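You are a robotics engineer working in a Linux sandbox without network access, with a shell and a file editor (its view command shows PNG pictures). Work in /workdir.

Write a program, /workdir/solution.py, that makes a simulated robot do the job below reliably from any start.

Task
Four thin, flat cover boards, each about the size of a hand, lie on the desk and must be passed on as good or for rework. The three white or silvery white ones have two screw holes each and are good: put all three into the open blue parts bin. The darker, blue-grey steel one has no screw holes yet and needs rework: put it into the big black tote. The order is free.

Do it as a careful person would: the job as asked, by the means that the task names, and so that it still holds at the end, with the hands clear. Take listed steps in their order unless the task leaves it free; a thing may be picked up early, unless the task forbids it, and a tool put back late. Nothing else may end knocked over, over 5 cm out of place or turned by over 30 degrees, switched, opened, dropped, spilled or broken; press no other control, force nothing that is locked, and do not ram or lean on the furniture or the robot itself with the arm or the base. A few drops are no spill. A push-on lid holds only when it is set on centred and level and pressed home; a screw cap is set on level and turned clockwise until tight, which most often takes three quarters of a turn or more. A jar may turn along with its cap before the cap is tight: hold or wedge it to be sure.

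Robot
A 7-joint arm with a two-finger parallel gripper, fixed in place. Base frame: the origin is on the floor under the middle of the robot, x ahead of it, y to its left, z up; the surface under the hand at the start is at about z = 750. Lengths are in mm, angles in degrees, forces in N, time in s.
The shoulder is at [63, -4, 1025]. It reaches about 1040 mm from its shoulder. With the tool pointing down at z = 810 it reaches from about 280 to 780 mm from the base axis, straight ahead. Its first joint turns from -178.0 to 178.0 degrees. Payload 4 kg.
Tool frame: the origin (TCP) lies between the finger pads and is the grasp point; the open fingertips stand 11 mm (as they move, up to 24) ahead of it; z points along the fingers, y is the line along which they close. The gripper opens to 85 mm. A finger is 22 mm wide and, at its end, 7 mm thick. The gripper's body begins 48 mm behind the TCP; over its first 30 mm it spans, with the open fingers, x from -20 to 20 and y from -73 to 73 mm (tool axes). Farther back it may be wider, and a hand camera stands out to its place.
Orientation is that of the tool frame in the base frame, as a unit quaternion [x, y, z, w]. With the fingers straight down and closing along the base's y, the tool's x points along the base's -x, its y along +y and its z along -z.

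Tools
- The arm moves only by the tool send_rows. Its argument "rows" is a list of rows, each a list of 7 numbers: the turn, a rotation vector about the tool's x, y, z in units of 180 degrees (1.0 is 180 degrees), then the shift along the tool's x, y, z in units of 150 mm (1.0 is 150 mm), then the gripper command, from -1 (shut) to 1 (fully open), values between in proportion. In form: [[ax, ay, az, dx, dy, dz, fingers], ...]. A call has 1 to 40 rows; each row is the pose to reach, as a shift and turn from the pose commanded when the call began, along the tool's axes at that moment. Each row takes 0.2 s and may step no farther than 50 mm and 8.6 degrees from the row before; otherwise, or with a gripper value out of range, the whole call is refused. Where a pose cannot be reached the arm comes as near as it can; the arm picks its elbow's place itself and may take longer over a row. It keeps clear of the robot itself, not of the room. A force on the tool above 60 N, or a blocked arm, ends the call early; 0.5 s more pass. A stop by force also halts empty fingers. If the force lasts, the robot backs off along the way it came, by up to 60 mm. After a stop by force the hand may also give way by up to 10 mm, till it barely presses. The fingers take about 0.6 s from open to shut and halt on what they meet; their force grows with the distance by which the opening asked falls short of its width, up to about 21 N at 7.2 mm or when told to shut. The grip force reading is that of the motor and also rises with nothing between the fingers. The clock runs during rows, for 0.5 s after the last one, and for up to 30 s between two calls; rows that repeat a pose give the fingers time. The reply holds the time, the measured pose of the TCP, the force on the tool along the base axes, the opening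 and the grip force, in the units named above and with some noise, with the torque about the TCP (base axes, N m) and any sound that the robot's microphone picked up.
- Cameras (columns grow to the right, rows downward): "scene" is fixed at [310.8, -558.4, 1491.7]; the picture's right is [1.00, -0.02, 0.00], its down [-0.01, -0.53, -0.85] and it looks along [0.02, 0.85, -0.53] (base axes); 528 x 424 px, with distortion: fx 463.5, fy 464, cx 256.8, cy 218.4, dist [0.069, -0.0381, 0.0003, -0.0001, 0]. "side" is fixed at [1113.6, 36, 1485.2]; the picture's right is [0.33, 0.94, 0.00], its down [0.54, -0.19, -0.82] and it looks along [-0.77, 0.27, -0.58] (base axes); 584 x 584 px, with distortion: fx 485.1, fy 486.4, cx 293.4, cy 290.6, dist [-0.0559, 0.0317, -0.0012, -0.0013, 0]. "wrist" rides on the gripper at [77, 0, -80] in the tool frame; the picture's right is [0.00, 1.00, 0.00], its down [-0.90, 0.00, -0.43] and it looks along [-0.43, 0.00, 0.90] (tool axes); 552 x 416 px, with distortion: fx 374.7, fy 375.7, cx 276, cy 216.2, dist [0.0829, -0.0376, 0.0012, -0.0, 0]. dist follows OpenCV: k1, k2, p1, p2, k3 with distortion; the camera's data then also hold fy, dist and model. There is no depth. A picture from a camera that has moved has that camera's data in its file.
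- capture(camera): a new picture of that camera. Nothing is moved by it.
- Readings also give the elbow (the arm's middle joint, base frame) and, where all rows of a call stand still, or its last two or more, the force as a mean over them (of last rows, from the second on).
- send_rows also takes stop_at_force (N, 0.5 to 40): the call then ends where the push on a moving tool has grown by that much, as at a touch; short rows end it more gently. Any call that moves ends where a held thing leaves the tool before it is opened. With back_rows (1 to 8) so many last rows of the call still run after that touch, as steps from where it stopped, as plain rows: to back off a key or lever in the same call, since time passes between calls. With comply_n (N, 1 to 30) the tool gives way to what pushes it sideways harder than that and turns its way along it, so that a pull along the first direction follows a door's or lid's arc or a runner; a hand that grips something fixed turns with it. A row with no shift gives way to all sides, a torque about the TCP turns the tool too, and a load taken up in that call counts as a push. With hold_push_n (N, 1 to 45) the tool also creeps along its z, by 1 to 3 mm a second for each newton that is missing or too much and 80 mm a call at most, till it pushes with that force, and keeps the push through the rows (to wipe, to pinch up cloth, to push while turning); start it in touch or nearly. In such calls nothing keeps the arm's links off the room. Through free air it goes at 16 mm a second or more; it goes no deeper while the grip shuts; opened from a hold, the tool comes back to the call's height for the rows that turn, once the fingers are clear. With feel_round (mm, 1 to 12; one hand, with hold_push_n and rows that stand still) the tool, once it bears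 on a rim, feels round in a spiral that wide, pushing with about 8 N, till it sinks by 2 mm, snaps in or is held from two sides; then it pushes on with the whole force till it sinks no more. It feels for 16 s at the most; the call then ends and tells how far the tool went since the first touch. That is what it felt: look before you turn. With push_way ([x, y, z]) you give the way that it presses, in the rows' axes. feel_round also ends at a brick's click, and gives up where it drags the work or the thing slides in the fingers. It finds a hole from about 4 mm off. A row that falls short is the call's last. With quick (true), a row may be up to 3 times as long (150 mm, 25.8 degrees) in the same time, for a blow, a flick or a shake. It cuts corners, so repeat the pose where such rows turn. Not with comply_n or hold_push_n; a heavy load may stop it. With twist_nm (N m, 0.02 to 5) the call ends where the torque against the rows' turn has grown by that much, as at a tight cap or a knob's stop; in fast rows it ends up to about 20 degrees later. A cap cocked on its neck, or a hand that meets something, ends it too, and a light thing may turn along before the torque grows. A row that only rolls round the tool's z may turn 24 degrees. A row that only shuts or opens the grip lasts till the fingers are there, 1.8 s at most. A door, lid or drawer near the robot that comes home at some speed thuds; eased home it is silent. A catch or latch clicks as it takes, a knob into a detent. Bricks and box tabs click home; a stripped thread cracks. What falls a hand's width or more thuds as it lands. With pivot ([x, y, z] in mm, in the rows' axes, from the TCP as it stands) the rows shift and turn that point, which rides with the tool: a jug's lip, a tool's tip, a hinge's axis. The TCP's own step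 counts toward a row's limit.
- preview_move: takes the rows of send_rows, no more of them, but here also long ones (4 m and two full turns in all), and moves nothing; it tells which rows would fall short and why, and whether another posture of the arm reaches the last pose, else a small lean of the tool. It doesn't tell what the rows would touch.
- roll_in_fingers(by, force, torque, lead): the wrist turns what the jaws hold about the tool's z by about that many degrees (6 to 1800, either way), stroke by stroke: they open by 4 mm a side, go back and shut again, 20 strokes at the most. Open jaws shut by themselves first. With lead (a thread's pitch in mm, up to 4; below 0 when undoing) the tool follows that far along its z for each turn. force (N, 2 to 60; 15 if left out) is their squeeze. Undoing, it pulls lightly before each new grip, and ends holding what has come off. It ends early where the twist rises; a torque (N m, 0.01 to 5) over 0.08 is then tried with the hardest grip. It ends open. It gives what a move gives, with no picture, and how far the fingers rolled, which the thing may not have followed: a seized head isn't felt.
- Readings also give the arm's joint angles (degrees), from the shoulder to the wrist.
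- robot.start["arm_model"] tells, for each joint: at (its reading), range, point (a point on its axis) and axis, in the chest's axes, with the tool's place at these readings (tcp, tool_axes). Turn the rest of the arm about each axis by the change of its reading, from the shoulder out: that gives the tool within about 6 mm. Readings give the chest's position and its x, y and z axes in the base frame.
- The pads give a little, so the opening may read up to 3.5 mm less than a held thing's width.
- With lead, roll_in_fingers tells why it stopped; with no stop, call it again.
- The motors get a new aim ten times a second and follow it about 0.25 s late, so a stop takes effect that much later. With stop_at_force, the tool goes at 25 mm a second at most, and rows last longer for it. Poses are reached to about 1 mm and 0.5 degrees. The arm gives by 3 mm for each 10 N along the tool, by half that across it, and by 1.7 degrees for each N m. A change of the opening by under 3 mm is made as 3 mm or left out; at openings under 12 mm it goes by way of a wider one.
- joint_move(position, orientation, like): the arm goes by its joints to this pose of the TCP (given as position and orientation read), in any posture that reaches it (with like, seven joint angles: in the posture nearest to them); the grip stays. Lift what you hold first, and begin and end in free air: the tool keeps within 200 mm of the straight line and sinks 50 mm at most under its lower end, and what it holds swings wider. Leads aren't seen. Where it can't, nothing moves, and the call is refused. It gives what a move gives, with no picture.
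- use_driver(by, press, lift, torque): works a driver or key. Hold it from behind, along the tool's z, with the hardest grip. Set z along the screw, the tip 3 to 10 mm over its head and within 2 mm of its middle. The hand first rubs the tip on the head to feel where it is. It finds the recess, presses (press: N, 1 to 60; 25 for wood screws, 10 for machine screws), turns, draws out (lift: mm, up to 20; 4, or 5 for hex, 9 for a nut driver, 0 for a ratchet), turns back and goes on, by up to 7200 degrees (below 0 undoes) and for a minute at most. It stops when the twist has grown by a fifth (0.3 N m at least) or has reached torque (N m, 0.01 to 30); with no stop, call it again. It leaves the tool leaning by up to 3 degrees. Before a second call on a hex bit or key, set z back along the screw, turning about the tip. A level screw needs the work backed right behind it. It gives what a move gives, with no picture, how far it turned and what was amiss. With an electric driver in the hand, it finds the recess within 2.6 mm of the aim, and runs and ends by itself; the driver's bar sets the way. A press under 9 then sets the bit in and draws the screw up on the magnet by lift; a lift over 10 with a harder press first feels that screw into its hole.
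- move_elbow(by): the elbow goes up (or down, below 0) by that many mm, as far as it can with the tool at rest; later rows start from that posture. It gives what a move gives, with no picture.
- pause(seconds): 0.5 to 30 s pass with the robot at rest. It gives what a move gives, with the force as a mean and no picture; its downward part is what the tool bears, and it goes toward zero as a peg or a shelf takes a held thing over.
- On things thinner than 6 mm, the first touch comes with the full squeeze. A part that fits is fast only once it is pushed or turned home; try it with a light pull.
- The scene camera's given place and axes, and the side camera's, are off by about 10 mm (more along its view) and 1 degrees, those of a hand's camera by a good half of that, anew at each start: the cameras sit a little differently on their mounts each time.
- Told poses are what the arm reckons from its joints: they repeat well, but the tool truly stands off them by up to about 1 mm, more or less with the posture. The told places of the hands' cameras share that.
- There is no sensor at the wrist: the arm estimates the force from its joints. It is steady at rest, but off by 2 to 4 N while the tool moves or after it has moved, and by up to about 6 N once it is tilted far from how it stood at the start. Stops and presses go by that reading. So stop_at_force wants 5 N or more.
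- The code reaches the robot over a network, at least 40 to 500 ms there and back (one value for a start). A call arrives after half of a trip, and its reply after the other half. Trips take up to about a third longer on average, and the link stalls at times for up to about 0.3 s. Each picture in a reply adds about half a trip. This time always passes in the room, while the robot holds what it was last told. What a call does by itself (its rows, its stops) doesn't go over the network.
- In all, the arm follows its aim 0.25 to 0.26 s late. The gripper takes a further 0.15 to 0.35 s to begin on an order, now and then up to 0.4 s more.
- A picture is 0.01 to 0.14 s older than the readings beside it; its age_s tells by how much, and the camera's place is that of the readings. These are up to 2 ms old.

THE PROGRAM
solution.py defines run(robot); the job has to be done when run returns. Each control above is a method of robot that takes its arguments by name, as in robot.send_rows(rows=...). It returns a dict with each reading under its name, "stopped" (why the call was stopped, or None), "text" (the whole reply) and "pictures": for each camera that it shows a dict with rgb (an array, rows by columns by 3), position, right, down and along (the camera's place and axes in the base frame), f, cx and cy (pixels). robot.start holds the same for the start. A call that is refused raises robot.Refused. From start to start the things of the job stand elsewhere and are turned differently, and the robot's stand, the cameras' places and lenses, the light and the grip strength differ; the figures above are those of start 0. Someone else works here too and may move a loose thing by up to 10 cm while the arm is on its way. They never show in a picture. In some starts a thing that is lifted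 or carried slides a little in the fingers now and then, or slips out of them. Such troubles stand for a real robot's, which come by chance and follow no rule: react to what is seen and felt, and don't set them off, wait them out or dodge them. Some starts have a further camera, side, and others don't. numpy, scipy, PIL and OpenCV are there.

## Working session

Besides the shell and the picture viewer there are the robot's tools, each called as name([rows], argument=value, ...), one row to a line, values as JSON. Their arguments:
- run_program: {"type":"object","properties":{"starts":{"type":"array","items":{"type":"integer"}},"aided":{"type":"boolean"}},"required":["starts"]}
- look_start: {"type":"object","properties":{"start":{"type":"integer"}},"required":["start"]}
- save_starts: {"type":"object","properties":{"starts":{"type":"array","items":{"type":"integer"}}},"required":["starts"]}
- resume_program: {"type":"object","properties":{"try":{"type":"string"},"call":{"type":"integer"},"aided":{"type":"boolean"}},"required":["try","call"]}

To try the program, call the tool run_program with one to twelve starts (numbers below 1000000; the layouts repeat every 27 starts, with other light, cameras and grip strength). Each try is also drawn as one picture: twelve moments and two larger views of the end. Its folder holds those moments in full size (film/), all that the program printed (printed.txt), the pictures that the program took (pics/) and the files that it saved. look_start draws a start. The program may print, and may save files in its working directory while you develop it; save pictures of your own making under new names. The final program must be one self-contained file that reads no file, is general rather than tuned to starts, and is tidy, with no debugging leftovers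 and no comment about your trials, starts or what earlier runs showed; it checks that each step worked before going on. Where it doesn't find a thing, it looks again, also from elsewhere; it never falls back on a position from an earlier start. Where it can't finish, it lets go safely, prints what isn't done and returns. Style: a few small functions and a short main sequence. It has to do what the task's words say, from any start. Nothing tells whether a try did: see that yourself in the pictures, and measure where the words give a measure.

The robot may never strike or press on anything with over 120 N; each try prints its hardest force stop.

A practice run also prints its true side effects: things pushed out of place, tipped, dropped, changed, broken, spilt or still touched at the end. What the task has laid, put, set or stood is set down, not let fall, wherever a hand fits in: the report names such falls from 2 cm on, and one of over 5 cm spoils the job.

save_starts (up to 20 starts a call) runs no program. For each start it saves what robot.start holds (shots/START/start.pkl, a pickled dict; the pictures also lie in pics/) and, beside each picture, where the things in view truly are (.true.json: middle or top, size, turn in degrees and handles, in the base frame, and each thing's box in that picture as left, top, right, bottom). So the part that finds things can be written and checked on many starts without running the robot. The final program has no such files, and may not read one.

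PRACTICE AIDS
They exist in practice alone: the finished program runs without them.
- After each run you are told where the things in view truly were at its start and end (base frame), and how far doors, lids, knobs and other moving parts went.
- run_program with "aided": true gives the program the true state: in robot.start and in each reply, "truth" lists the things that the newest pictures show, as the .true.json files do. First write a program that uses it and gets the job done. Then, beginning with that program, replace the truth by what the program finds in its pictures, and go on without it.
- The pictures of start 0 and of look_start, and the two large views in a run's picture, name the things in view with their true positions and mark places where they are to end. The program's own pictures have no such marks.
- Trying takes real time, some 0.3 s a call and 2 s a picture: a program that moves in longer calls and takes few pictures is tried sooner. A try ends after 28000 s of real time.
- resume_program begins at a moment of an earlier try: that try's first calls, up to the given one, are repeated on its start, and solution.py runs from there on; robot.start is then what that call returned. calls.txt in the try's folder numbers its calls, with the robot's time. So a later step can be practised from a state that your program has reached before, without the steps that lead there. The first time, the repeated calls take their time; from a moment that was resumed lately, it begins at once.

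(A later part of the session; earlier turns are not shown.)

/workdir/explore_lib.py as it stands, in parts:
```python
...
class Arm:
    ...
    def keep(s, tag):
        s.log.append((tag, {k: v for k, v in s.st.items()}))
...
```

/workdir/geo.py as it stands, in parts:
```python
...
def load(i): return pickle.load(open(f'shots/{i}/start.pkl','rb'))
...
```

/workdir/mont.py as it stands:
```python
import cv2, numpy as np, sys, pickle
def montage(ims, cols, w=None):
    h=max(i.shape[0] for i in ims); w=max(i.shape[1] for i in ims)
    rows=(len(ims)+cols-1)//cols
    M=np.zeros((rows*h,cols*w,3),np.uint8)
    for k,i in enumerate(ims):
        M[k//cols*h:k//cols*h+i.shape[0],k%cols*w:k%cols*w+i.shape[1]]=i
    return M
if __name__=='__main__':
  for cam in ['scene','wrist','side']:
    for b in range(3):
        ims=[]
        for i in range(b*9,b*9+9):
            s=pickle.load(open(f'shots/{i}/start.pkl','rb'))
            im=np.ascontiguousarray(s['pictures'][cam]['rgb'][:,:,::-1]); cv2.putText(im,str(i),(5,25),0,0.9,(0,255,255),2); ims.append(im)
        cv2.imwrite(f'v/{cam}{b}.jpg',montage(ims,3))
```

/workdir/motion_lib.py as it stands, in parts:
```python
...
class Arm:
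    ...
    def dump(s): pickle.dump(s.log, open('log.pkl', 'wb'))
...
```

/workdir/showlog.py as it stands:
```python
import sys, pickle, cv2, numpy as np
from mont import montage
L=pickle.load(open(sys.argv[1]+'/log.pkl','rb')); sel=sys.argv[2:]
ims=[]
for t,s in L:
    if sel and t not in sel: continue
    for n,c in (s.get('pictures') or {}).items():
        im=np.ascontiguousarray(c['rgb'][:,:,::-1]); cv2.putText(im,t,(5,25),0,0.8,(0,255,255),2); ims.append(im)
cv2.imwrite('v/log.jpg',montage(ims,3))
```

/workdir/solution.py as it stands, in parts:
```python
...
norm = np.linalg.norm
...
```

```bash
cd /workdir && mkdir -p src && cat > src/a_head.py <<'EOF'
"""Sort four cover boards: those with screw holes go into the blue bin, the blank one into the black tote.

Places on the desk are complex numbers x + iy (base frame, mm). A hand pose is (x, y, z, yaw, lean):
yaw is the heading of the hand's camera side, and a positive lean tips the wrist towards that side.
"""
from dataclasses import dataclass, replace
from itertools import combinations, product

import cv2
import numpy as np
from numpy.linalg import norm
from scipy.optimize import least_squares
from scipy.spatial.transform import Rotation, Slerp

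DESK = 750
AXIS = 60 + 0j                          # where the arm's first joint stands
SHOULDER = np.array([60, 0, 1025])
WRIST, REACH = 310, 729                 # TCP to wrist joint; shoulder to wrist joint at most
CAMERA = np.array([77, 0, -80]), np.array([-.43, 0, .9])
LENGTH, WIDTH, HOLE = 114, 70, 41.5     # a board, and its holes' distance from the middle
WIDE, OPEN, SHUT, NARROW = 85, 80, 58, 16


def turn(degrees):
    return np.exp(1j * np.radians(degrees))


def wrap(degrees, period=360):
    return (degrees + period / 2) % period - period / 2


def bearing(place):
    return np.angle(place - AXIS, deg=True)


def flat(points):
    return points[..., 0] + 1j * points[..., 1]


def solid(place, *more):
    return np.stack(np.broadcast_arrays(np.real(place), np.imag(place), *more), -1).astype(float)


def pose_at(place, z, yaw, lean=0):
    """A hand pose, with the yaw within half a turn of the arm's own direction."""
    return solid(place, z, bearing(place) + wrap(yaw - bearing(place)), lean)


def turns_of(poses):
    """The tool's orientation at each pose, tipped outward where the arm would not reach otherwise."""
    poses = np.atleast_2d(poses)
    turns = Rotation.from_euler('ZYX', np.c_[poses[:, 3:], np.full(len(poses), 180)], degrees=True)
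    hinge = solid(-1j * turn(bearing(flat(poses))), 0)
    for _ in range(6):
        beyond = norm(poses[:, :3] - turns.apply([0, 0, WRIST]) - SHOULDER, axis=1) - REACH
        if beyond.max() <= 0:
            break
        turns = Rotation.from_rotvec(hinge * beyond.clip(0)[:, None] / WRIST) * turns
    return turns


def path_through(poses):
    """Closely spaced poses along a route; each leg swings round the arm's first joint."""
    poses = np.array(poses)
    angle = bearing(flat(poses))
    polar = np.c_[abs(flat(poses) - AXIS), angle, poses[:, 2:]]
    counts = np.ceil(abs(np.diff(poses, axis=0) / [15, 15, 15, 8, 4]).max(1)).astype(int)
    legs = np.vstack([polar[:1]] + [np.linspace(a, b, n + 1)[1:] for a, b, n in zip(polar, polar[1:], counts)])
    return solid(AXIS + legs[:, 0] * turn(legs[:, 1]), *legs[:, 2:].T)


def viewpoint(place, height, twist=0, lean=-25):
    """The pose from which the hand's camera looks at a place on the desk from that height."""
    yaw = bearing(place) + twist
    offset, along = Rotation.from_euler('ZYX', [yaw, lean, 180], degrees=True).apply(np.array(CAMERA))
    tcp = solid(place, DESK) + along * height / along[2] - offset
    return pose_at(flat(tcp), tcp[2], yaw, lean)
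EOF
cat > src/c_arm.py <<'EOF'


class Arm:
    """Sends paths to the robot and keeps its last readings."""

    def __init__(self, robot):
        self.robot, self.state, self.opening = robot, robot.start, WIDE
        place, wound = flat(self.position), self.state['joint angles'][6]
        yaw = np.angle(flat(self.orientation.apply([1, 0, 0])), deg=True)
        self.pose = solid(place, self.position[2], yaw - 360 * round((yaw - bearing(place) - wound) / 360), 0)

    @property
    def position(self):
        return np.array(self.state['position'])

    @property
    def orientation(self):
        return Rotation.from_quat(self.state['orientation'])

    def follow(self, route, step=35, rest=1, **guard):
        """Go through the poses in rows of at most `step` mm; tell whether nothing stopped the arm."""
        path = path_through([self.pose, *route])
        path = path[1:] if len(path) > 1 else path
        places = np.vstack([self.position, path[:, :3]])
        turns = Rotation.concatenate([Rotation.from_quat([self.state['orientation']]), turns_of(path)])
        spans = np.maximum(norm(np.diff(places, axis=0), axis=1) / step, (turns[:-1].inv() * turns[1:]).magnitude() / .13)
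        marks = np.r_[0, np.cumsum(spans + 1e-6)]
        times = np.r_[np.linspace(0, marks[-1], int(marks[-1]) + 2)[1:], [marks[-1]] * rest]
        places, turns = np.transpose([np.interp(times, marks, column) for column in places.T]), Slerp(marks, turns)(times)
        for part in np.array_split(np.arange(len(times)), -(-len(times) // 40)):
            back = self.orientation.inv()
            rows = np.c_[(back * turns[part]).as_rotvec() / np.pi, back.apply(places[part] - self.position) / 150,
                         np.full(len(part), self.opening / 42.5 - 1)]
            self.state = self.robot.send_rows(rows=rows.tolist(), **guard)
            if self.state['stopped'] or norm(self.position - places[part[-1]]) > 10:
                miss = norm(path[:, :3] - self.position, axis=1) + 100 * (turns_of(path) * self.orientation.inv()).magnitude()
                self.pose = np.r_[self.position, path[miss.argmin(), 3:]]
                return False
        self.pose = path[-1]
        return True
EOF
cat > src/gather.py <<'EOF'


import pickle
def run(robot):
    arm = Arm(robot); log = [('start', dict(robot.start))]
    def shot(tag, route):
        ok = arm.follow(route)
        err = np.degrees((turns_of(arm.pose) * arm.orientation.inv()).magnitude()[0])
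        if not ok or err > 2: print(tag, ok, round(err, 1), arm.state['position'], route[-1].round(), np.round(arm.state['joint angles']), arm.state['stopped'])
        r = robot.capture(camera='wrist'); log.append((tag, {**arm.state, **r})); return r['truth']
    T = robot.start['truth']
    c = robot.start['pictures']['scene']; ahead = bearing(flat(c['position'] + c['along'] * (DESK - c['position'][2]) / c['along'][2]))
    try:
        shot('cross', [viewpoint(AXIS + 540 * turn(ahead - 15), 470, 120, -15)])
        for k, d in enumerate((25, -5, -35)):
            shot(f'sweep{k}', [viewpoint(AXIS + 600 * turn(ahead + d), 470, 0, -35)])
        b = [t for t in T if t['name'] == 'cover plates bin'][0]; A = wrap(b['yaw'] + 180); o = flat(np.array(b['centre']))
        shot('bin', [viewpoint(o - 40 * turn(A), 480, 0, -30)])
        t = [t for t in T if 'tote' in t['name']][0]
        shot('tote', [viewpoint(flat(np.array(t['centre'])), 560, 0, -35)])
        P = [t for t in T if t['name'].endswith('plate')]
        shot('over', [viewpoint(np.mean([flat(np.array(t['centre'])) for t in P]), 430)])
        for t in P:
            p = flat(np.array(t['centre'])); d = (p - o) / turn(A)
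            if d.imag < 290 or d.real > 20: continue
            y = t['yaw'] + (0 if 'steel blank' in t['name'] else 90); y = bearing(p) + wrap(y - bearing(p), 180)
            g = p - 32 * turn(y); arm.opening = OPEN
            shot('near', [pose_at(g, 920, y)]); shot('hover', [pose_at(g, 790, y)]); arm.follow([pose_at(g, 850, y)])
    finally:
        pickle.dump(log, open('log.pkl', 'wb'))
EOF
cat src/a_head.py src/c_arm.py src/gather.py > solution.py && python -c "
import solution as s, numpy as np
print(s.viewpoint(60+600*s.turn(45),470,0,-35), s.viewpoint(60+540*s.turn(45),470,120,-15), s.viewpoint(60+811j,560,0,-35))"
```

```text
[ 416.71841615  356.71841615 1110.30245086   45.          -35.        ] [ 409.2316292   390.57442196 1122.79686742  165.          -15.        ] [  60.          700.47562911 1200.30245086   90.          -35.        ]
```

run_program(starts=[3,17,18,22,13,8], aided=true)

```text
start 3: the program ran to its end; ended at 29 s after 19 calls; force stops 0; side effects: none; picture: runs/013_start3/film.png
truly, at the start (base frame, mm): blank cover plate middle [415.0, 326.0, 752.0], turned 140.0 degrees; cover plates bin middle [725.0, 301.0, 795.0], turned -135.0 degrees; steel blank plate middle [445.0, 513.0, 751.0], turned -4.0 degrees; black storage tote middle [74.0, 774.0, 835.0], turned -132.0 degrees; blank cover plate middle [568.0, 414.0, 752.0], turned -65.0 degrees; blank cover plate middle [494.0, 224.0, 752.0], turned -55.0 degrees; purple cordless drill chuck middle [555.0, 221.0, 943.0], turned to -0.0 degrees (shut 0.0, open 360.0); purple cordless drill direction switch middle [638.0, 151.0, 975.0], turned to 20.0 degrees (shut -20.0, open 20.0); purple cordless drill trigger middle [607.0, 177.0, 901.0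], slid to -0.0 (shut 0.0, open 8.0); purple cordless drill middle [620.0, 166.0, 883.0], turned -130.0 degrees
truly, at the end (base frame, mm): blank cover plate middle [415.0, 326.0, 752.0], turned 140.0 degrees; cover plates bin middle [725.0, 301.0, 795.0], turned -135.0 degrees; steel blank plate middle [445.0, 513.0, 751.0], turned -4.0 degrees; black storage tote middle [74.0, 774.0, 835.0], turned -132.0 degrees; blank cover plate middle [568.0, 414.0, 752.0], turned -65.0 degrees; blank cover plate middle [494.0, 224.0, 752.0], turned -55.0 degrees; heat shrink sleeve middle [276.0, 590.0, 752.0], turned -81.0 degrees; heat shrink sleeve middle [264.0, 574.0, 752.0], turned -77.0 degrees; heat shrink sleeve middle [252.0, 558.0, 752.0], turned -73.0 degrees; heat shrink sleeve middle [240.0, 542.0, 752.0], turned -69.0 degrees; black test lead middle [265.0, 615.0, 752.0]; test lead probe middle [296.0, 706.0, 753.0], turned 15.0 degrees; heat shrink sleeve middle [233.0, 651.0, 752.0], turned -59.0 degrees; heat shrink sleeve middle [221.0, 634.0, 752.0], turned -55.0 degrees; heat shrink sleeve middle [209.0, 618.0, 752.0], turned -51.0 degrees; heat shrink sleeve middle [197.0, 602.0, 752.0], turned -47.0 degrees
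truly, parts that move: purple cordless drill chuck turns from 0 (shut) to 360 (open) degrees: -0 at the start, -0 to -0 on the way, -0 at the end; purple cordless drill direction switch turns from -20 (shut) to 20 (open) degrees: 20 at the start, 20 to 20 on the way, 20 at the end; purple cordless drill trigger slides from 0 (shut) to 8 (open) mm: -0 at the start, -0 to -0 on the way, -0 at the end; telephone one key slides from 0 (shut) to 3 (open) mm: -0 at the start, -0 to -0 on the way, -0 at the end; telephone four key slides from 0 (shut) to 3 (open) mm: -0 at the start, -0 to -0 on the way, -0 at the end; telephone seven key slides from 0 (shut) to 3 (open) mm: -0 at the start, -0 to -0 on the way, -0 at the end; telephone star key slides from 0 (shut) to 3 (open) mm: -0 at the start, -0 to -0 on the way, -0 at the end; telephone two key slides from 0 (shut) to 3 (open) mm: -0 at the start, -0 to -0 on the way, -0 at the end

start 17: the program ran to its end; ended at 38 s after 24 calls; force stops 0; side effects: none; picture: runs/013_start17/film.png
truly, at the start (base frame, mm): blank cover plate middle [304.0, 406.0, 752.0], turned -134.0 degrees; cover plates bin middle [725.0, 301.0, 795.0], turned -135.0 degrees; steel blank plate middle [422.0, 525.0, 751.0], turned -172.0 degrees; black storage tote middle [74.0, 774.0, 835.0], turned -132.0 degrees; blank cover plate middle [494.0, 432.0, 752.0], turned -46.0 degrees; blank cover plate middle [510.0, 257.0, 752.0], turned 177.0 degrees; purple cordless drill direction switch middle [638.0, 151.0, 975.0], turned to 20.0 degrees (shut -20.0, open 20.0); purple cordless drill chuck middle [555.0, 221.0, 943.0], turned to -0.0 degrees (shut 0.0, open 360.0); purple cordless drill trigger middle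 [607.0, 177.0, 901.0], slid to -0.0 (shut 0.0, open 8.0); purple cordless drill middle [620.0, 166.0, 883.0], turned -130.0 degrees; drill battery pack middle [618.0, 168.0, 772.0], turned -130.0 degrees
truly, at the end (base frame, mm): blank cover plate middle [351.0, 377.0, 752.0], turned -134.0 degrees; cover plates bin middle [725.0, 301.0, 795.0], turned -135.0 degrees; steel blank plate middle [422.0, 525.0, 751.0], turned -172.0 degrees; black storage tote middle [74.0, 774.0, 835.0], turned -132.0 degrees; blank cover plate middle [494.0, 432.0, 752.0], turned -46.0 degrees; blank cover plate middle [510.0, 257.0, 752.0], turned 177.0 degrees; heat shrink sleeve middle [276.0, 590.0, 752.0], turned -81.0 degrees; heat shrink sleeve middle [264.0, 574.0, 752.0], turned -77.0 degrees; heat shrink sleeve middle [252.0, 558.0, 752.0], turned -73.0 degrees; heat shrink sleeve middle [240.0, 542.0, 752.0], turned -69.0 degrees; black test lead middle [265.0, 615.0, 752.0]; heat shrink sleeve middle [221.0, 634.0, 752.0], turned -55.0 degrees; heat shrink sleeve middle [233.0, 651.0, 752.0], turned -59.0 degrees; heat shrink sleeve middle [209.0, 618.0, 752.0], turned -51.0 degrees; test lead probe middle [296.0, 706.0, 753.0], turned 15.0 degrees; heat shrink sleeve middle [197.0, 602.0, 752.0], turned -47.0 degrees
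truly, parts that move: purple cordless drill direction switch turns from -20 (shut) to 20 (open) degrees: 20 at the start, 20 to 20 on the way, 20 at the end; purple cordless drill chuck turns from 0 (shut) to 360 (open) degrees: -0 at the start, -0 to -0 on the way, -0 at the end; purple cordless drill trigger slides from 0 (shut) to 8 (open) mm: -0 at the start, -0 to -0 on the way, -0 at the end; telephone one key slides from 0 (shut) to 3 (open) mm: -0 at the start, -0 to -0 on the way, -0 at the end; telephone four key slides from 0 (shut) to 3 (open) mm: -0 at the start, -0 to -0 on the way, -0 at the end; telephone seven key slides from 0 (shut) to 3 (open) mm: -0 at the start, -0 to -0 on the way, -0 at the end; telephone star key slides from 0 (shut) to 3 (open) mm: -0 at the start, -0 to -0 on the way, -0 at the end; telephone two key slides from 0 (shut) to 3 (open) mm: -0 at the start, -0 to -0 on the way, -0 at the end

start 18: the program ran to its end; ended at 42 s after 24 calls; force stops 0; side effects: none; picture: runs/013_start18/film.png
truly, at the start (base frame, mm): blank cover plate middle [287.0, 380.0, 752.0], turned -177.0 degrees; cover plates bin middle [689.0, 265.0, 795.0], turned -135.0 degrees; steel blank plate middle [428.0, 542.0, 751.0], turned 56.0 degrees; black storage tote middle [71.0, 778.0, 835.0], turned -136.0 degrees; blank cover plate middle [503.0, 439.0, 752.0], turned -142.0 degrees; blank cover plate middle [395.0, 233.0, 752.0], turned -138.0 degrees; purple cordless drill chuck middle [519.0, 185.0, 943.0], turned to -0.0 degrees (shut 0.0, open 360.0); purple cordless drill direction switch middle [602.0, 116.0, 975.0], turned to 20.0 degrees (shut -20.0, open 20.0); purple cordless drill trigger middle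 [571.0, 142.0, 901.0], slid to -0.0 (shut 0.0, open 8.0); purple cordless drill middle [585.0, 130.0, 883.0], turned -130.0 degrees; drill battery pack middle [582.0, 132.0, 772.0], turned -130.0 degrees
truly, at the end (base frame, mm): blank cover plate middle [349.0, 379.0, 752.0], turned -179.0 degrees; cover plates bin middle [689.0, 265.0, 795.0], turned -135.0 degrees; steel blank plate middle [428.0, 542.0, 751.0], turned 56.0 degrees; black storage tote middle [71.0, 778.0, 835.0], turned -136.0 degrees; blank cover plate middle [503.0, 439.0, 752.0], turned -142.0 degrees; blank cover plate middle [395.0, 233.0, 752.0], turned -138.0 degrees; heat shrink sleeve middle [241.0, 555.0, 752.0], turned -81.0 degrees; heat shrink sleeve middle [229.0, 539.0, 752.0], turned -77.0 degrees; black test lead middle [230.0, 580.0, 752.0]; heat shrink sleeve middle [217.0, 523.0, 752.0], turned -73.0 degrees; heat shrink sleeve middle [205.0, 506.0, 752.0], turned -69.0 degrees; test lead probe middle [261.0, 670.0, 753.0], turned 15.0 degrees; wall plug middle [334.0, 740.0, 758.0], turned -126.0 degrees; heat shrink sleeve middle [198.0, 615.0, 752.0], turned -59.0 degrees; heat shrink sleeve middle [186.0, 599.0, 752.0], turned -55.0 degrees; test lead banana plug middle [435.0, 763.0, 753.0], turned 52.0 degrees
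truly, parts that move: purple cordless drill chuck turns from 0 (shut) to 360 (open) degrees: -0 at the start, -0 to -0 on the way, -0 at the end; purple cordless drill direction switch turns from -20 (shut) to 20 (open) degrees: 20 at the start, 20 to 20 on the way, 20 at the end; purple cordless drill trigger slides from 0 (shut) to 8 (open) mm: -0 at the start, -0 to -0 on the way, -0 at the end; telephone one key slides from 0 (shut) to 3 (open) mm: -0 at the start, -0 to -0 on the way, -0 at the end; telephone four key slides from 0 (shut) to 3 (open) mm: -0 at the start, -0 to -0 on the way, -0 at the end; telephone seven key slides from 0 (shut) to 3 (open) mm: -0 at the start, -0 to -0 on the way, -0 at the end; telephone two key slides from 0 (shut) to 3 (open) mm: -0 at the start, -0 to -0 on the way, -0 at the end; telephone star key slides from 0 (shut) to 3 (open) mm: -0 at the start, -0 to -0 on the way, -0 at the end

start 22: the program ran to its end; ended at 32 s after 24 calls; force stops 0; side effects: none; picture: runs/013_start22/film.png
truly, at the start (base frame, mm): blank cover plate middle [290.0, 447.0, 752.0], turned -59.0 degrees; cover plates bin middle [689.0, 336.0, 795.0], turned -135.0 degrees; steel blank plate middle [370.0, 573.0, 751.0], turned -162.0 degrees; black storage tote middle [39.0, 810.0, 835.0], turned -132.0 degrees; blank cover plate middle [522.0, 465.0, 752.0], turned 62.0 degrees; blank cover plate middle [448.0, 307.0, 752.0], turned -106.0 degrees; purple cordless drill chuck middle [519.0, 256.0, 943.0], turned to -0.0 degrees (shut 0.0, open 360.0); purple cordless drill direction switch middle [602.0, 186.0, 975.0], turned to 20.0 degrees (shut -20.0, open 20.0); purple cordless drill trigger middle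 [571.0, 212.0, 901.0], slid to -0.0 (shut 0.0, open 8.0); purple cordless drill middle [585.0, 201.0, 883.0], turned -130.0 degrees; drill battery pack middle [582.0, 203.0, 772.0], turned -130.0 degrees
truly, at the end (base frame, mm): blank cover plate middle [290.0, 447.0, 752.0], turned -59.0 degrees; cover plates bin middle [689.0, 336.0, 795.0], turned -135.0 degrees; steel blank plate middle [370.0, 573.0, 751.0], turned -162.0 degrees; black storage tote middle [39.0, 810.0, 835.0], turned -132.0 degrees; blank cover plate middle [522.0, 465.0, 752.0], turned 62.0 degrees; blank cover plate middle [448.0, 307.0, 752.0], turned -106.0 degrees; heat shrink sleeve middle [241.0, 626.0, 752.0], turned -81.0 degrees; heat shrink sleeve middle [229.0, 610.0, 752.0], turned -77.0 degrees; heat shrink sleeve middle [217.0, 593.0, 752.0], turned -73.0 degrees; heat shrink sleeve middle [205.0, 577.0, 752.0], turned -69.0 degrees; black test lead middle [230.0, 650.0, 752.0]; heat shrink sleeve middle [186.0, 670.0, 752.0], turned -55.0 degrees; heat shrink sleeve middle [198.0, 686.0, 752.0], turned -59.0 degrees; heat shrink sleeve middle [174.0, 653.0, 752.0], turned -51.0 degrees; heat shrink sleeve middle [162.0, 637.0, 752.0], turned -47.0 degrees; test lead probe middle [261.0, 741.0, 753.0], turned 15.0 degrees
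truly, parts that move: purple cordless drill chuck turns from 0 (shut) to 360 (open) degrees: -0 at the start, -0 to -0 on the way, -0 at the end; purple cordless drill direction switch turns from -20 (shut) to 20 (open) degrees: 20 at the start, 20 to 20 on the way, 20 at the end; purple cordless drill trigger slides from 0 (shut) to 8 (open) mm: -0 at the start, -0 to -0 on the way, -0 at the end; telephone one key slides from 0 (shut) to 3 (open) mm: -0 at the start, -0 to -0 on the way, -0 at the end; telephone four key slides from 0 (shut) to 3 (open) mm: -0 at the start, -0 to -0 on the way, -0 at the end; telephone seven key slides from 0 (shut) to 3 (open) mm: -0 at the start, -0 to -0 on the way, -0 at the end; stubby impact driver chuck turns from 0 (shut) to 360 (open) degrees: -0 at the start, -0 to -0 on the way, -0 at the end; monitor power key slides from 0 (shut) to 3 (open) mm: -0 at the start, -0 to -0 on the way, -0 at the end

start 13: the program ran to its end; ended at 32 s after 24 calls; force stops 0; side effects: none; picture: runs/013_start13/film.png
truly, at the start (base frame, mm): blank cover plate middle [450.0, 88.0, 752.0], turned -93.0 degrees; cover plates bin middle [675.0, -250.0, 795.0], turned 180.0 degrees; steel blank plate middle [656.0, 108.0, 751.0], turned 152.0 degrees; black storage tote middle [550.0, 545.0, 835.0], turned -177.0 degrees; blank cover plate middle [670.0, -20.0, 752.0], turned 180.0 degrees; blank cover plate middle [532.0, -44.0, 752.0], turned -38.0 degrees; purple cordless drill chuck middle [498.0, -187.0, 943.0], turned to -0.0 degrees (shut 0.0, open 360.0); heat shrink sleeve middle [503.0, 263.0, 752.0], turned -114.0 degrees; heat shrink sleeve middle [523.0, 266.0, 752.0], turned -118.0 degrees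; heat shrink sleeve middle [543.0, 269.0, 752.0], turned -122.0 degrees; heat shrink sleeve middle [563.0, 272.0, 752.0], turned -126.0 degrees
truly, at the end (base frame, mm): blank cover plate middle [450.0, 88.0, 752.0], turned -93.0 degrees; cover plates bin middle [675.0, -250.0, 795.0], turned 180.0 degrees; steel blank plate middle [656.0, 108.0, 751.0], turned 152.0 degrees; black storage tote middle [550.0, 545.0, 835.0], turned -177.0 degrees; blank cover plate middle [670.0, -20.0, 752.0], turned 180.0 degrees; blank cover plate middle [532.0, -44.0, 752.0], turned -38.0 degrees; heat shrink sleeve middle [563.0, 272.0, 752.0], turned -126.0 degrees; heat shrink sleeve middle [543.0, 269.0, 752.0], turned -122.0 degrees; heat shrink sleeve middle [523.0, 266.0, 752.0], turned -118.0 degrees; black test lead middle [573.0, 297.0, 752.0]; heat shrink sleeve middle [503.0, 263.0, 752.0], turned -114.0 degrees; test lead probe middle [658.0, 339.0, 753.0], turned -30.0 degrees; heat shrink sleeve middle [575.0, 345.0, 752.0], turned -104.0 degrees; heat shrink sleeve middle [555.0, 342.0, 752.0], turned -100.0 degrees; heat shrink sleeve middle [535.0, 339.0, 752.0], turned -96.0 degrees; heat shrink sleeve middle [515.0, 336.0, 752.0], turned -92.0 degrees
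truly, parts that move: purple cordless drill chuck turns from 0 (shut) to 360 (open) degrees: -0 at the start, -0 to -0 on the way, -0 at the end; telephone two key slides from 0 (shut) to 3 (open) mm: -0 at the start, -0 to -0 on the way, -0 at the end; telephone five key slides from 0 (shut) to 3 (open) mm: -0 at the start, -0 to -0 on the way, -0 at the end; telephone eight key slides from 0 (shut) to 3 (open) mm: -0 at the start, -0 to -0 on the way, -0 at the end; telephone three key slides from 0 (shut) to 3 (open) mm: -0 at the start, -0 to -0 on the way, -0 at the end; telephone six key slides from 0 (shut) to 3 (open) mm: -0 at the start, -0 to -0 on the way, -0 at the end; telephone nine key slides from 0 (shut) to 3 (open) mm: -0 at the start, -0 to -0 on the way, -0 at the end; telephone hash key slides from 0 (shut) to 3 (open) mm: -0 at the start, -0 to -0 on the way, -0 at the end

start 8: the program ran to its end; ended at 32 s after 24 calls; force stops 0; side effects: none; picture: runs/013_start8/film.png
truly, at the start (base frame, mm): blank cover plate middle [344.0, 463.0, 752.0], turned -54.0 degrees; cover plates bin middle [689.0, 265.0, 795.0], turned -135.0 degrees; steel blank plate middle [417.0, 530.0, 751.0], turned -45.0 degrees; black storage tote middle [39.0, 739.0, 835.0], turned -132.0 degrees; blank cover plate middle [522.0, 458.0, 752.0], turned -137.0 degrees; blank cover plate middle [443.0, 231.0, 752.0], turned 66.0 degrees; heat shrink sleeve middle [150.0, 550.0, 752.0], turned -43.0 degrees; heat shrink sleeve middle [205.0, 506.0, 752.0], turned -69.0 degrees; heat shrink sleeve middle [162.0, 566.0, 752.0], turned -47.0 degrees
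truly, at the end (base frame, mm): blank cover plate middle [344.0, 463.0, 752.0], turned -54.0 degrees; cover plates bin middle [689.0, 265.0, 795.0], turned -135.0 degrees; steel blank plate middle [417.0, 530.0, 751.0], turned -45.0 degrees; black storage tote middle [39.0, 739.0, 835.0], turned -132.0 degrees; blank cover plate middle [522.0, 458.0, 752.0], turned -137.0 degrees; blank cover plate middle [443.0, 231.0, 752.0], turned 66.0 degrees; heat shrink sleeve middle [241.0, 555.0, 752.0], turned -81.0 degrees; heat shrink sleeve middle [229.0, 539.0, 752.0], turned -77.0 degrees; black test lead middle [230.0, 580.0, 752.0]; heat shrink sleeve middle [217.0, 523.0, 752.0], turned -73.0 degrees; heat shrink sleeve middle [205.0, 506.0, 752.0], turned -69.0 degrees; test lead probe middle [261.0, 670.0, 753.0], turned 15.0 degrees; heat shrink sleeve middle [198.0, 615.0, 752.0], turned -59.0 degrees; small white tub middle [322.0, 753.0, 773.0], turned -135.0 degrees; heat shrink sleeve middle [186.0, 599.0, 752.0], turned -55.0 degrees; heat shrink sleeve middle [174.0, 583.0, 752.0], turned -51.0 degrees
truly, parts that move: telephone one key slides from 0 (shut) to 3 (open) mm: -0 at the start, -0 to -0 on the way, -0 at the end; telephone four key slides from 0 (shut) to 3 (open) mm: -0 at the start, -0 to -0 on the way, -0 at the end; telephone seven key slides from 0 (shut) to 3 (open) mm: -0 at the start, -0 to -0 on the way, -0 at the end; telephone two key slides from 0 (shut) to 3 (open) mm: -0 at the start, -0 to -0 on the way, -0 at the end; telephone five key slides from 0 (shut) to 3 (open) mm: -0 at the start, -0 to -0 on the way, -0 at the end; telephone star key slides from 0 (shut) to 3 (open) mm: -0 at the start, -0 to -0 on the way, -0 at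 the end; telephone eight key slides from 0 (shut) to 3 (open) mm: -0 at the start, -0 to -0 on the way, -0 at the end; purple cordless drill chuck turns from 0 (shut) to 360 (open) degrees: -0 at the start, -0 to -0 on the way, -0 at the end
cross False 0.3 [-5.0, 382.3, 1110.3] [ 349.  437. 1123.  173.  -15.] [93. 10. -8. 83.  1. 86. 80.] None
```

```bash
cd /workdir && head -c 900 runs/013_start8/calls.txt; python - <<'EOF'
import pickle
L=pickle.load(open('runs/013_start8/log.pkl','rb'))
for t,s in L[:3]: print(t,s['position'],s['orientation'],s['joint angles'],s['clock'], s['text'][:300].replace('\n',' | '))
EOF
python showlog.py runs/013_start8
```

```text
1 1.3 s send_rows
2 1.3 s capture
3 4.8 s send_rows
4 4.8 s capture
5 7.3 s send_rows
6 7.4 s capture
7 9.8 s send_rows
8 9.9 s capture
9 11.5 s send_rows
10 11.6 s capture
11 16.8 s send_rows
12 16.8 s capture
13 20.4 s send_rows
14 20.5 s capture
15 22.5 s send_rows
16 22.6 s capture
17 24.2 s send_rows
18 24.2 s capture
19 25.4 s send_rows
20 29.0 s send_rows
21 29.1 s capture
22 30.7 s send_rows
23 30.8 s capture
24 32.0 s send_rows
start [-14.9, 376.1, 1110.0] [0.0, 1.0, 0.0, 0.0] [94.2, 9.8, -8.4, 83.9, 1.4, 86.3, 77.4] 0.0 clock: 0.0 | position: [-14.9, 376.1, 1110.0] | orientation: [0.0, 1.0, 0.0, 0.0] | force: [0.0, 0.0, 0.0] | moment: [0.0, 0.0, 0.0] | grip_width: 85.0 | gripper_force: 0.1 | joint angles: [94.2, 9.8, -8.4, 83.9, 1.4, 86.3, 77.4] | elbow: [60.0, 71.0, 1439.9] | chest position: [0.1, -0.1, 1024.8] | chest axes: [[1.0, 0
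cross [-5.0, 382.3, 1110.3] [0.0, 1.0, -0.001, -0.004] [92.8, 10.4, -7.8, 83.2, 0.9, 86.5, 79.5] 1.3 taken
sweep0 [30.2, 503.3, 1111.0] [0.654, 0.693, 0.208, -0.222] [98.7, 2.8, 5.9, 102.2, -1.0, 39.6, 0.9] 4.8 taken
```

View /workdir/v/log.jpg

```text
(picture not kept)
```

```bash
cd /workdir && cat > src/b_see.py <<'EOF'


# ---------------------------------------------------------------- seeing

@dataclass
class View:
    """A picture, the camera that took it, and the pixels that no finger hides."""
    rgb: np.ndarray
    lens: tuple
    place: np.ndarray
    axes: np.ndarray
    free: np.ndarray

    @classmethod
    def of(cls, picture):
        lens = picture['f'], picture.get('fy', picture['f']), picture['cx'], picture['cy'], *picture.get('dist', [0] * 5)
        axes = np.array([picture['right'], picture['down'], picture['along']])
        return cls(picture['rgb'], lens, np.array(picture['position']), axes, np.ones(picture['rgb'].shape[:2], np.uint8))

    def pixels(self, points):
        fx, fy, cx, cy, k1, k2, p1, p2, k3 = self.lens
        local = (points - self.place) @ self.axes.T
        x, y = (np.clip(local[..., i] / local[..., 2].clip(1), -1, 1) for i in (0, 1))
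        r = x * x + y * y
        gain = 1 + r * (k1 + r * (k2 + r * k3))
        return np.stack([fx * (x * gain + 2 * p1 * x * y + p2 * (r + 2 * x * x)) + cx,
                         fy * (y * gain + 2 * p2 * x * y + p1 * (r + 2 * y * y)) + cy], -1).astype(np.float32)

    def laid(self, sheet, z):
        """The colours seen at a sheet's cells if it lies at height z, and which cells are in sight."""
        pixels = self.pixels(solid(sheet.places, z))
        colours = cv2.remap(self.rgb.astype(np.float32), pixels, None, cv2.INTER_LINEAR, borderMode=cv2.BORDER_REPLICATE)
        return colours, cv2.remap(self.free, pixels, None, cv2.INTER_NEAREST) > 0

    def hide(self, points):
        cv2.fillConvexPoly(self.free, cv2.convexHull(self.pixels(points)).astype(np.int32), 0)

    def moved(self, error):
        """The same view from a camera that is shifted (mm) and turned (degrees) on its mount."""
        axes = Rotation.from_rotvec(error[3:], degrees=True).as_matrix() @ self.axes
        return replace(self, place=self.place + error[:3] @ self.axes, axes=axes)


class Sheet:
    """A square grid of places, on which patterns of sample points are matched against maps."""

    def __init__(self, middle, radius, cell):
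        ticks = np.arange(-radius, radius, cell)
        self.cell, self.places = cell, middle + ticks + 1j * ticks[:, None]

    def read(self, values, places):
        cells = (np.asarray(places) - self.places[0, 0]) / self.cell
        where = solid(cells.reshape(-1, cells.shape[-1] if cells.ndim else 1)).astype(np.float32)
        return cv2.remap(values.astype(np.float32), where, None, cv2.INTER_LINEAR).reshape(cells.shape)

    def scan(self, pattern, yaws):
        """For each cell, the best score of a pattern there, and the yaw that gives it."""
        scores = np.zeros((len(yaws), *self.places.shape), np.float32)
        for score, yaw in zip(scores, yaws):
            for values, points, weight in pattern(yaw):
                cells = np.round(solid(points.ravel() * turn(yaw) / self.cell)).astype(int)
                half = abs(cells).max()
                kernel = np.zeros((2 * half + 1, 2 * half + 1), np.float32)
                np.add.at(kernel, (cells[:, 1] + half, cells[:, 0] + half), weight / len(cells))
                score += cv2.filter2D(values.astype(np.float32), -1, kernel, borderType=cv2.BORDER_CONSTANT)
        return scores.max(0), np.asarray(yaws)[scores.argmax(0)]

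    def settle(self, layers, place, yaw, shift, swing):
        """Move a pattern to where it fits best nearby; return its place, yaw and score."""
        steps = np.array(list(product(np.linspace(-1, 1, 9), repeat=3)))
        for scale in (1, .3, .1):
            places, yaws = place + flat(steps) * shift * scale, yaw + steps[:, 2] * swing * scale
            scores = sum(weight * self.read(values, places[:, None] + points.ravel() * turn(yaws)[:, None]).mean(1)
                         for values, points, weight in layers) - 1e-4 * norm(steps, axis=1)
            place, yaw = places[scores.argmax()], yaws[scores.argmax()]
        return place, yaw, scores.max()


def outline(length, width, count=16):
    """Points along a rectangle's sides: the two long ones, then the two ends."""
    t = np.linspace(-.46, .46, count)
    return np.array([t * length + .5j * width, t * length - .5j * width, t * width * 1j + length / 2, t * width * 1j - length / 2])


def patch(length, width, count=7):
    t = np.linspace(-.5, .5, count)
    return (t * length + 1j * width * t[:, None]).ravel()


def blur(values, sigma):
    return cv2.GaussianBlur(values, (0, 0), sigma)


def spread(values, cells):
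    return cv2.dilate(values.astype(np.float32), np.ones((cells, cells), np.uint8))


def edge_pattern(view, sheet, z):
    """A function of yaw that gives the layers which score a board's or tray's sharp outline."""
    colours, seen = view.laid(sheet, z)
    grain = max(.8, .9 * (view.place[2] - z) / view.lens[0] / sheet.cell)
    logs = np.log(colours + 20)
    gy, gx = np.gradient(blur(logs, grain) - blur(logs, 4 * grain), axis=(0, 1))
    power, twist = (gx * gx + gy * gy).mean(2), ((gx + 1j * gy) ** 2).mean(2)
    seen = spread(~seen, 5) == 0
    noise = np.sqrt(np.percentile(power[seen], 30)) if seen.any() else 1
    scale = (spread(np.sqrt(power), 2 * round(3 * grain) + 1) + 3 * noise + 1e-4) ** 2

    def pattern(yaw, sides=outline(LENGTH, WIDTH)):
        across = ((twist * turn(-2 * yaw)).real * 3 / scale, 2 * power / scale)
        ends, flanks = (np.where(seen, np.sqrt((sign * across[0] - across[1]).clip(0)), UNSEEN) for sign in (1, -1))
        return [(flanks, sides[:2], .55), (ends, sides[2:], .45)]
    return pattern, colours, seen


UNSEEN = .25


@dataclass
class Board:
    place: complex
    yaw: float
    good: bool
    holes: np.ndarray
    score: float


def holes_of(sheet, colours, seen, place, yaw):
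    """Where a board's screw holes show as small dark spots, and in how many of their places that can be told."""
    grey = blur(colours.mean(2), .7)
    size = 2 * round(5 / sheet.cell) + 1
    depth = 1 - grey / cv2.morphologyEx(grey, cv2.MORPH_CLOSE, np.ones((size, size), np.uint8)).clip(1)
    holes, in_sight = [], 0
    for expected in place + np.array([HOLE, -HOLE]) * turn(yaw):
        near = abs(sheet.places - expected) < 7
        if near.any() and seen[near].all():
            in_sight += 1
            if depth[near].max() > .15:
                holes.append(np.average(sheet.places[near], weights=(depth[near] - .4 * depth[near].max()).clip(0)))
    return np.array(holes), in_sight


def board_at(sheet, edges, place, yaw, shift=4, swing=3):
    """The board whose outline lies near that place and yaw, or None."""
    pattern, colours, seen = edges
    layers = pattern(yaw)
    place, yaw, score = sheet.settle(layers, place, yaw, shift, swing)
    sides = place + outline(LENGTH, WIDTH) * turn(yaw)
    shown = sheet.read(seen, sides) > .99
    marks = np.vstack([sheet.read(layers[0][0], sides[:2]), sheet.read(layers[1][0], sides[2:])])
    each = [mark[keep].mean() for mark, keep in zip(marks, shown) if keep.sum() > 4]
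    holes, in_sight = holes_of(sheet, colours, seen, place, yaw)
    face = np.array([sheet.read(colours[..., i], place + patch(90, 50) * turn(yaw)) for i in range(3)])
    face = np.median(face, axis=1)
    DBG.append((place, yaw, score, np.round(each, 2), shown.mean(), len(holes), in_sight, face))
    if len(each) < 3 or not in_sight or face.min() < 50 or face.max() > 1.7 * face.min():
        return None
    if len(holes) == 2:
        return Board(holes.mean(), np.angle(holes[0] - holes[1], deg=True), True, holes, score + .5)
    if len(holes) in (0, in_sight) and np.mean(each) > .35 and min(each) > .1:
        return Board(place, yaw, len(holes) > 0, holes, score)
    return None
DBG = []

def find_boards(view):
    """All boards that lie flat in the picture."""
    height = view.place[2] - DESK
    sheet = Sheet(flat(view.place - view.axes[2] * height / view.axes[2, 2]), min(.95 * height, 420), np.clip(height / 220, 1, 2))
    edges = edge_pattern(view, sheet, DESK + 4)
    scores, yaws = sheet.scan(edges[0], np.arange(0, 180, 3.))
    found = []
    for _ in range(14):
        peak = np.unravel_index(scores.argmax(), scores.shape)
        if scores[peak] < .3:
            break
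        found.append(board_at(sheet, edges, sheet.places[peak], yaws[peak]))
        scores[abs(sheet.places - sheet.places[peak]) < (45 if found[-1] and found[-1].score > .6 else 12)] = 0
    boards = []
    for board in sorted(filter(None, found), key=lambda board: -board.score):
        if all(abs(board.place - other.place) > 60 for other in boards):
            boards.append(board)
    return boards


def wrist_view(picture, state):
    view = View.of(picture)
    tool, half = Rotation.from_quat(state['orientation']), state['grip_width'] / 2
    for side in (1, -1):
        finger = [(x, side * (half + y), z) for x, y, z in product((-14, 14), (-4, 12), (20, -10))]
        finger += [(x, side * (half + y), -25) for x, y in product((-24, 24), (-4, 40))]
        view.hide(tool.apply(finger) + state['position'])
    view.free[:4] = 0
    return view
EOF
cat > tp.py <<'EOF'
import sys, glob, pickle, time, numpy as np, cv2
exec(open('src/a_head.py').read()+open('src/b_see.py').read())
def items(pat):
    for f in sorted(glob.glob(pat)):
        for k,(t,s) in enumerate(pickle.load(open(f,'rb'))):
            if 'wrist' in (s.get('pictures') or {}) and 'position' in s and 'truth' in s: yield f.split('/')[1],k,t,s
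def plates(s):
    return [(flat(np.array(t['centre'])), t['yaw']+(0 if 'steel' in t['name'] else 90), 'steel' not in t['name']) for t in s['truth'] if t['name'].endswith('plate') and t['centre'][2]<756 and not t.get('tilt')]
if __name__=='__main__':
    n=miss=fp=0; t0=time.time(); N=0
    for run,k,tag,s in items(sys.argv[1]):
        if tag=='hover' or s['grip_width']<75: continue
        v=wrist_view(s['pictures']['wrist'],s); DBG.clear(); B=find_boards(v); N+=1
        P=plates(s); used=set()
        for p,y,g in P:
            px=v.pixels(solid(p+outline(114,70)*turn(y),754)).reshape(-1,2).round().astype(int)
            ok=(px>=0).all(1)&(px<[552,416]).all(1); vis=v.free[px[ok,1],px[ok,0]].sum()/len(px)
            m=[b for b in B if abs(b.place-p)<15 and abs(wrap(b.yaw-y,180))<4 and b.good==g]
            used|={id(b) for b in m}
            if vis>.85:
                n+=1
                if not m:
                    miss+=1; print('MISS',run,k,tag,g,round(vis,2),[ (round(abs(d[0]-p)),round(d[2],2),d[3],d[5],d[6],d[7].round()) for d in DBG if abs(d[0]-p)<15][:1])
        for b in B:
            if id(b) not in used:
                fp+=1; d=min(DBG,key=lambda d:abs(d[0]-b.place)); print('FP',run,k,tag,b.good,np.round(b.place),round(b.score,2),d[3],round(d[4],2),d[5:7],d[7].round(),round(min([abs(b.place-p[0]) for p in P],default=999)))
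    print(n,miss,fp,(time.time()-t0)/N)
EOF
python tp.py 'runs/01[03]*/log.pkl'
```

```text
FP 010_start13 0 start True (685-22j) 0.59 [0.78 0.75 0.74] 0.67 (1, 1) [176. 180. 183.] 15
MISS 010_start13 2 sweep1 False 1.0 []
MISS 010_start13 2 sweep1 True 0.94 [(14, np.float64(0.56), array([0.77, 0.52, 0.56, 0.55], dtype=float32), 1, 2, array([135., 141., 155.], dtype=float32))]
FP 010_start13 2 sweep1 False (671+106j) 0.58 [0.47 0.59 0.54 0.74] 0.98 (0, 2) [120. 132. 156.] 16
FP 010_start13 3 sweep2 True (531-275j) 0.93 [0.36 0.74 0.46] 0.73 (2, 2) [ 86.  61. 100.] 231
MISS 010_start13 7 over2 False 1.0 []
MISS 010_start14 0 start True 1.0 [(10, np.float64(0.51), array([0.65, 0.49, 0.53, 0.34], dtype=float32), 1, 2, array([135., 136., 144.], dtype=float32))]
FP 010_start14 6 tote False (84+776j) 0.43 [0.1  0.7  0.82 0.11] 1.0 (0, 2) [66. 66. 65.] 377
FP 010_start14 7 over2 False (378+179j) 0.4 [0.37 0.12 0.85] 0.58 (0, 1) [76. 70. 58.] 171
MISS 010_start15 0 start True 1.0 [(10, np.float64(0.55), array([0.57, 0.59, 0.6 , 0.44], dtype=float32), 0, 2, array([120., 119., 125.], dtype=float32))]
FP 010_start15 0 start False (469+233j) 0.55 [0.57 0.59 0.6  0.44] 1.0 (0, 2) [120. 119. 125.] 10
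FP 010_start15 8 near False (327+515j) 0.31 [0.69 0.65 0.12] 0.44 (0, 1) [124. 127. 131.] 67
FP 010_start17 0 start True (921-76j) 0.92 [0.85 0.32 0.22] 0.7 (2, 2) [74. 71. 65.] 529
FP 010_start18 0 start True (880-81j) 0.89 [0.67 0.39 0.29] 0.58 (2, 2) [68. 66. 60.] 577
FP 010_start18 1 sweep0 False (391+233j) 0.49 [0.71 0.35 0.6  0.5 ] 0.72 (0, 2) [146. 147. 157.] 4
FP 010_start21 0 start False (546+151j) 0.42 [0.3  0.84 0.31] 0.64 (0, 1) [128. 129. 132.] 58
MISS 010_start21 3 sweep2 False 1.0 []
FP 010_start22 1 sweep0 True (71+459j) 0.9 [0.04 0.83 0.   0.69] 1.0 (2, 2) [83. 75. 58.] 219
FP 010_start22 1 sweep0 False (-320+429j) 0.38 [0.33 0.78 0.4 ] 0.53 (0, 1) [101.  94.  79.] 610
MISS 010_start26 0 start True 0.95 [(5, np.float64(0.44), array([0.62, 0.47, 0.68, 0.32], dtype=float32), 0, 2, array([206., 202., 204.], dtype=float32))]
MISS 010_start26 0 start True 1.0 [(6, np.float64(0.49), array([0.59, 0.39, 0.29, 0.68], dtype=float32), 0, 2, array([151., 152., 159.], dtype=float32))]
FP 010_start26 0 start False (432+243j) 0.49 [0.59 0.39 0.29 0.68] 1.0 (0, 2) [151. 152. 159.] 6
FP 010_start26 0 start False (579+358j) 0.44 [0.62 0.47 0.68 0.32] 0.75 (0, 2) [206. 202. 204.] 5
MISS 010_start26 2 sweep1 True 1.0 [(12, np.float64(0.48), array([0.66, 0.36, 0.19, 0.71], dtype=float32), 1, 2, array([161., 160., 167.], dtype=float32))]
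MISS 010_start26 3 sweep2 False 1.0 []
FP 010_start26 3 sweep2 False (605+60j) 0.47 [0.41 0.77 0.79] 0.59 (0, 1) [ 98.  70. 106.] 258
FP 010_start26 3 sweep2 False (545+623j) 0.47 [0.67 0.81 0.32] 0.62 (0, 1) [76. 69. 54.] 208
MISS 010_start26 5 over False 1.0 [(8, np.float64(0.41), array([0.56, 0.35, 0.08, 0.63], dtype=float32), 0, 2, array([168., 168., 171.], dtype=float32))]
FP 010_start3 0 start True (921-61j) 0.95 [0.87 0.28 0.51 0.07] 1.0 (2, 2) [56. 60. 60.] 513
MISS 010_start6 0 start True 1.0 [(10, np.float64(0.5), array([0.64, 0.49, 0.18, 0.65], dtype=float32), 0, 2, array([112., 113., 117.], dtype=float32))]
FP 010_start6 0 start False (458+311j) 0.5 [0.64 0.49 0.18 0.65] 1.0 (0, 2) [112. 113. 117.] 10
FP 010_start6 2 sweep1 False (458+308j) 0.44 [0.56 0.42 0.67] 0.61 (0, 1) [111. 112. 116.] 10
FP 013_start13 0 start True (685-22j) 0.59 [0.78 0.75 0.74] 0.67 (1, 1) [176. 180. 183.] 15
MISS 013_start13 3 sweep1 False 1.0 []
FP 013_start13 3 sweep1 True (874+48j) 0.91 [0.58 0.86 0.   0.  ] 0.88 (2, 2) [74. 72. 59.] 215
FP 013_start13 3 sweep1 True (874+133j) 0.86 [0.33 0.86 0.14 0.  ] 1.0 (2, 2) [70. 71. 57.] 219
FP 013_start13 3 sweep1 False (814+228j) 0.42 [0.27 0.6  0.7  0.13] 1.0 (0, 2) [133. 136. 132.] 198
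FP 013_start13 8 near False (352-53j) 0.4 [0.13 0.86 0.42] 0.5 (0, 2) [95. 91. 79.] 171
MISS 013_start13 10 near False 1.0 [(2, np.float64(0.42), array([0.47, 0.46, 0.05, 0.68], dtype=float32), 0, 2, array([154., 159., 161.], dtype=float32))]
FP 013_start17 0 start True (921-76j) 0.92 [0.85 0.32 0.22] 0.7 (2, 2) [74. 71. 65.] 529
FP 013_start17 6 tote False (-236+1066j) 0.47 [0.47 0.13 0.55 0.89] 0.91 (0, 2) [108. 100.  80.] 852
FP 013_start18 0 start True (880-81j) 0.89 [0.67 0.39 0.29] 0.58 (2, 2) [68. 66. 60.] 577
MISS 013_start18 3 sweep1 False 1.0 []
FP 013_start22 7 over True (277+306j) 0.87 [0.85 0.18 0.09] 0.66 (2, 2) [70. 71. 71.] 141
FP 013_start22 8 near True (241+348j) 0.91 [0.02 0.86 0.24 0.43] 0.86 (2, 2) [68. 69. 68.] 111
FP 013_start22 10 near False (127+465j) 0.36 [0.83 0.15 0.12] 0.61 (0, 1) [145. 139. 122.] 164
FP 013_start3 0 start True (921-61j) 0.95 [0.87 0.28 0.51 0.07] 1.0 (2, 2) [56. 60. 60.] 513
FP 013_start3 6 tote True (-206+1027j) 0.89 [0.27 0.02 0.51 0.89] 1.0 (2, 2) [114. 120. 119.] 829
FP 013_start8 0 start False (437+229j) 0.51 [0.62 0.57 0.68] 0.75 (0, 1) [140. 136. 135.] 6
FP 013_start8 1 cross False (437+229j) 0.51 [0.62 0.56 0.71] 0.77 (0, 2) [134. 131. 131.] 7
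FP 013_start8 2 sweep0 True (35+602j) 0.92 [0.02 0.76 0.46 0.46] 1.0 (2, 2) [71. 68. 67.] 339
MISS 013_start8 3 sweep1 False 1.0 []
FP 013_start8 3 sweep1 False (124+568j) 0.37 [0.32 0.82 0.18] 0.56 (0, 1) [159. 154. 150.] 244
FP 013_start8 8 near False (165+484j) 0.35 [0.1  0.8  0.54] 0.44 (0, 1) [171. 168. 164.] 181
213 16 38 1.0305554925902816
```

```bash
cd /workdir && cat > vp.py <<'EOF'
from tp import *
from mont import montage
def show(cases,out='v/vp.png'):
    ims=[]
    for run,k,kind in cases:
        t,s=pickle.load(open(f'runs/{run}/log.pkl','rb'))[k]; v=wrist_view(s['pictures']['wrist'],s)
        p,y,g=[q for q in plates(s) if q[2]==False][0] if kind is None else min(plates(s),key=lambda q:abs(q[0]-kind))
        h=v.place[2]-DESK; sh=Sheet(p,110,np.clip(h/220,1,2)); pat,col,seen=edge_pattern(v,sh,754); L=pat(y)
        c=col[...,::-1]; c=np.clip((c-np.median(c))*2.5+128,0,255).astype(np.uint8)
        e=np.clip(np.dstack([L[0][0],L[1][0],L[1][0]*0])*255,0,255).astype(np.uint8)
        ims.append(np.vstack([cv2.resize(i,(260,260),interpolation=cv2.INTER_LINEAR) for i in (c,e)]))
    cv2.imwrite(out,montage(ims,5))
if __name__=='__main__':
  show([('010_start13',7,None),('010_start21',3,None),('010_start26',3,None),('010_start26',5,None),('013_start13',3,None),('013_start13',10,None),('013_start18',3,None),('013_start8',3,None),('010_start15',0,469+233j),('010_start6',0,458+311j)])
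EOF
python vp.py
```

```text
(no output)
```

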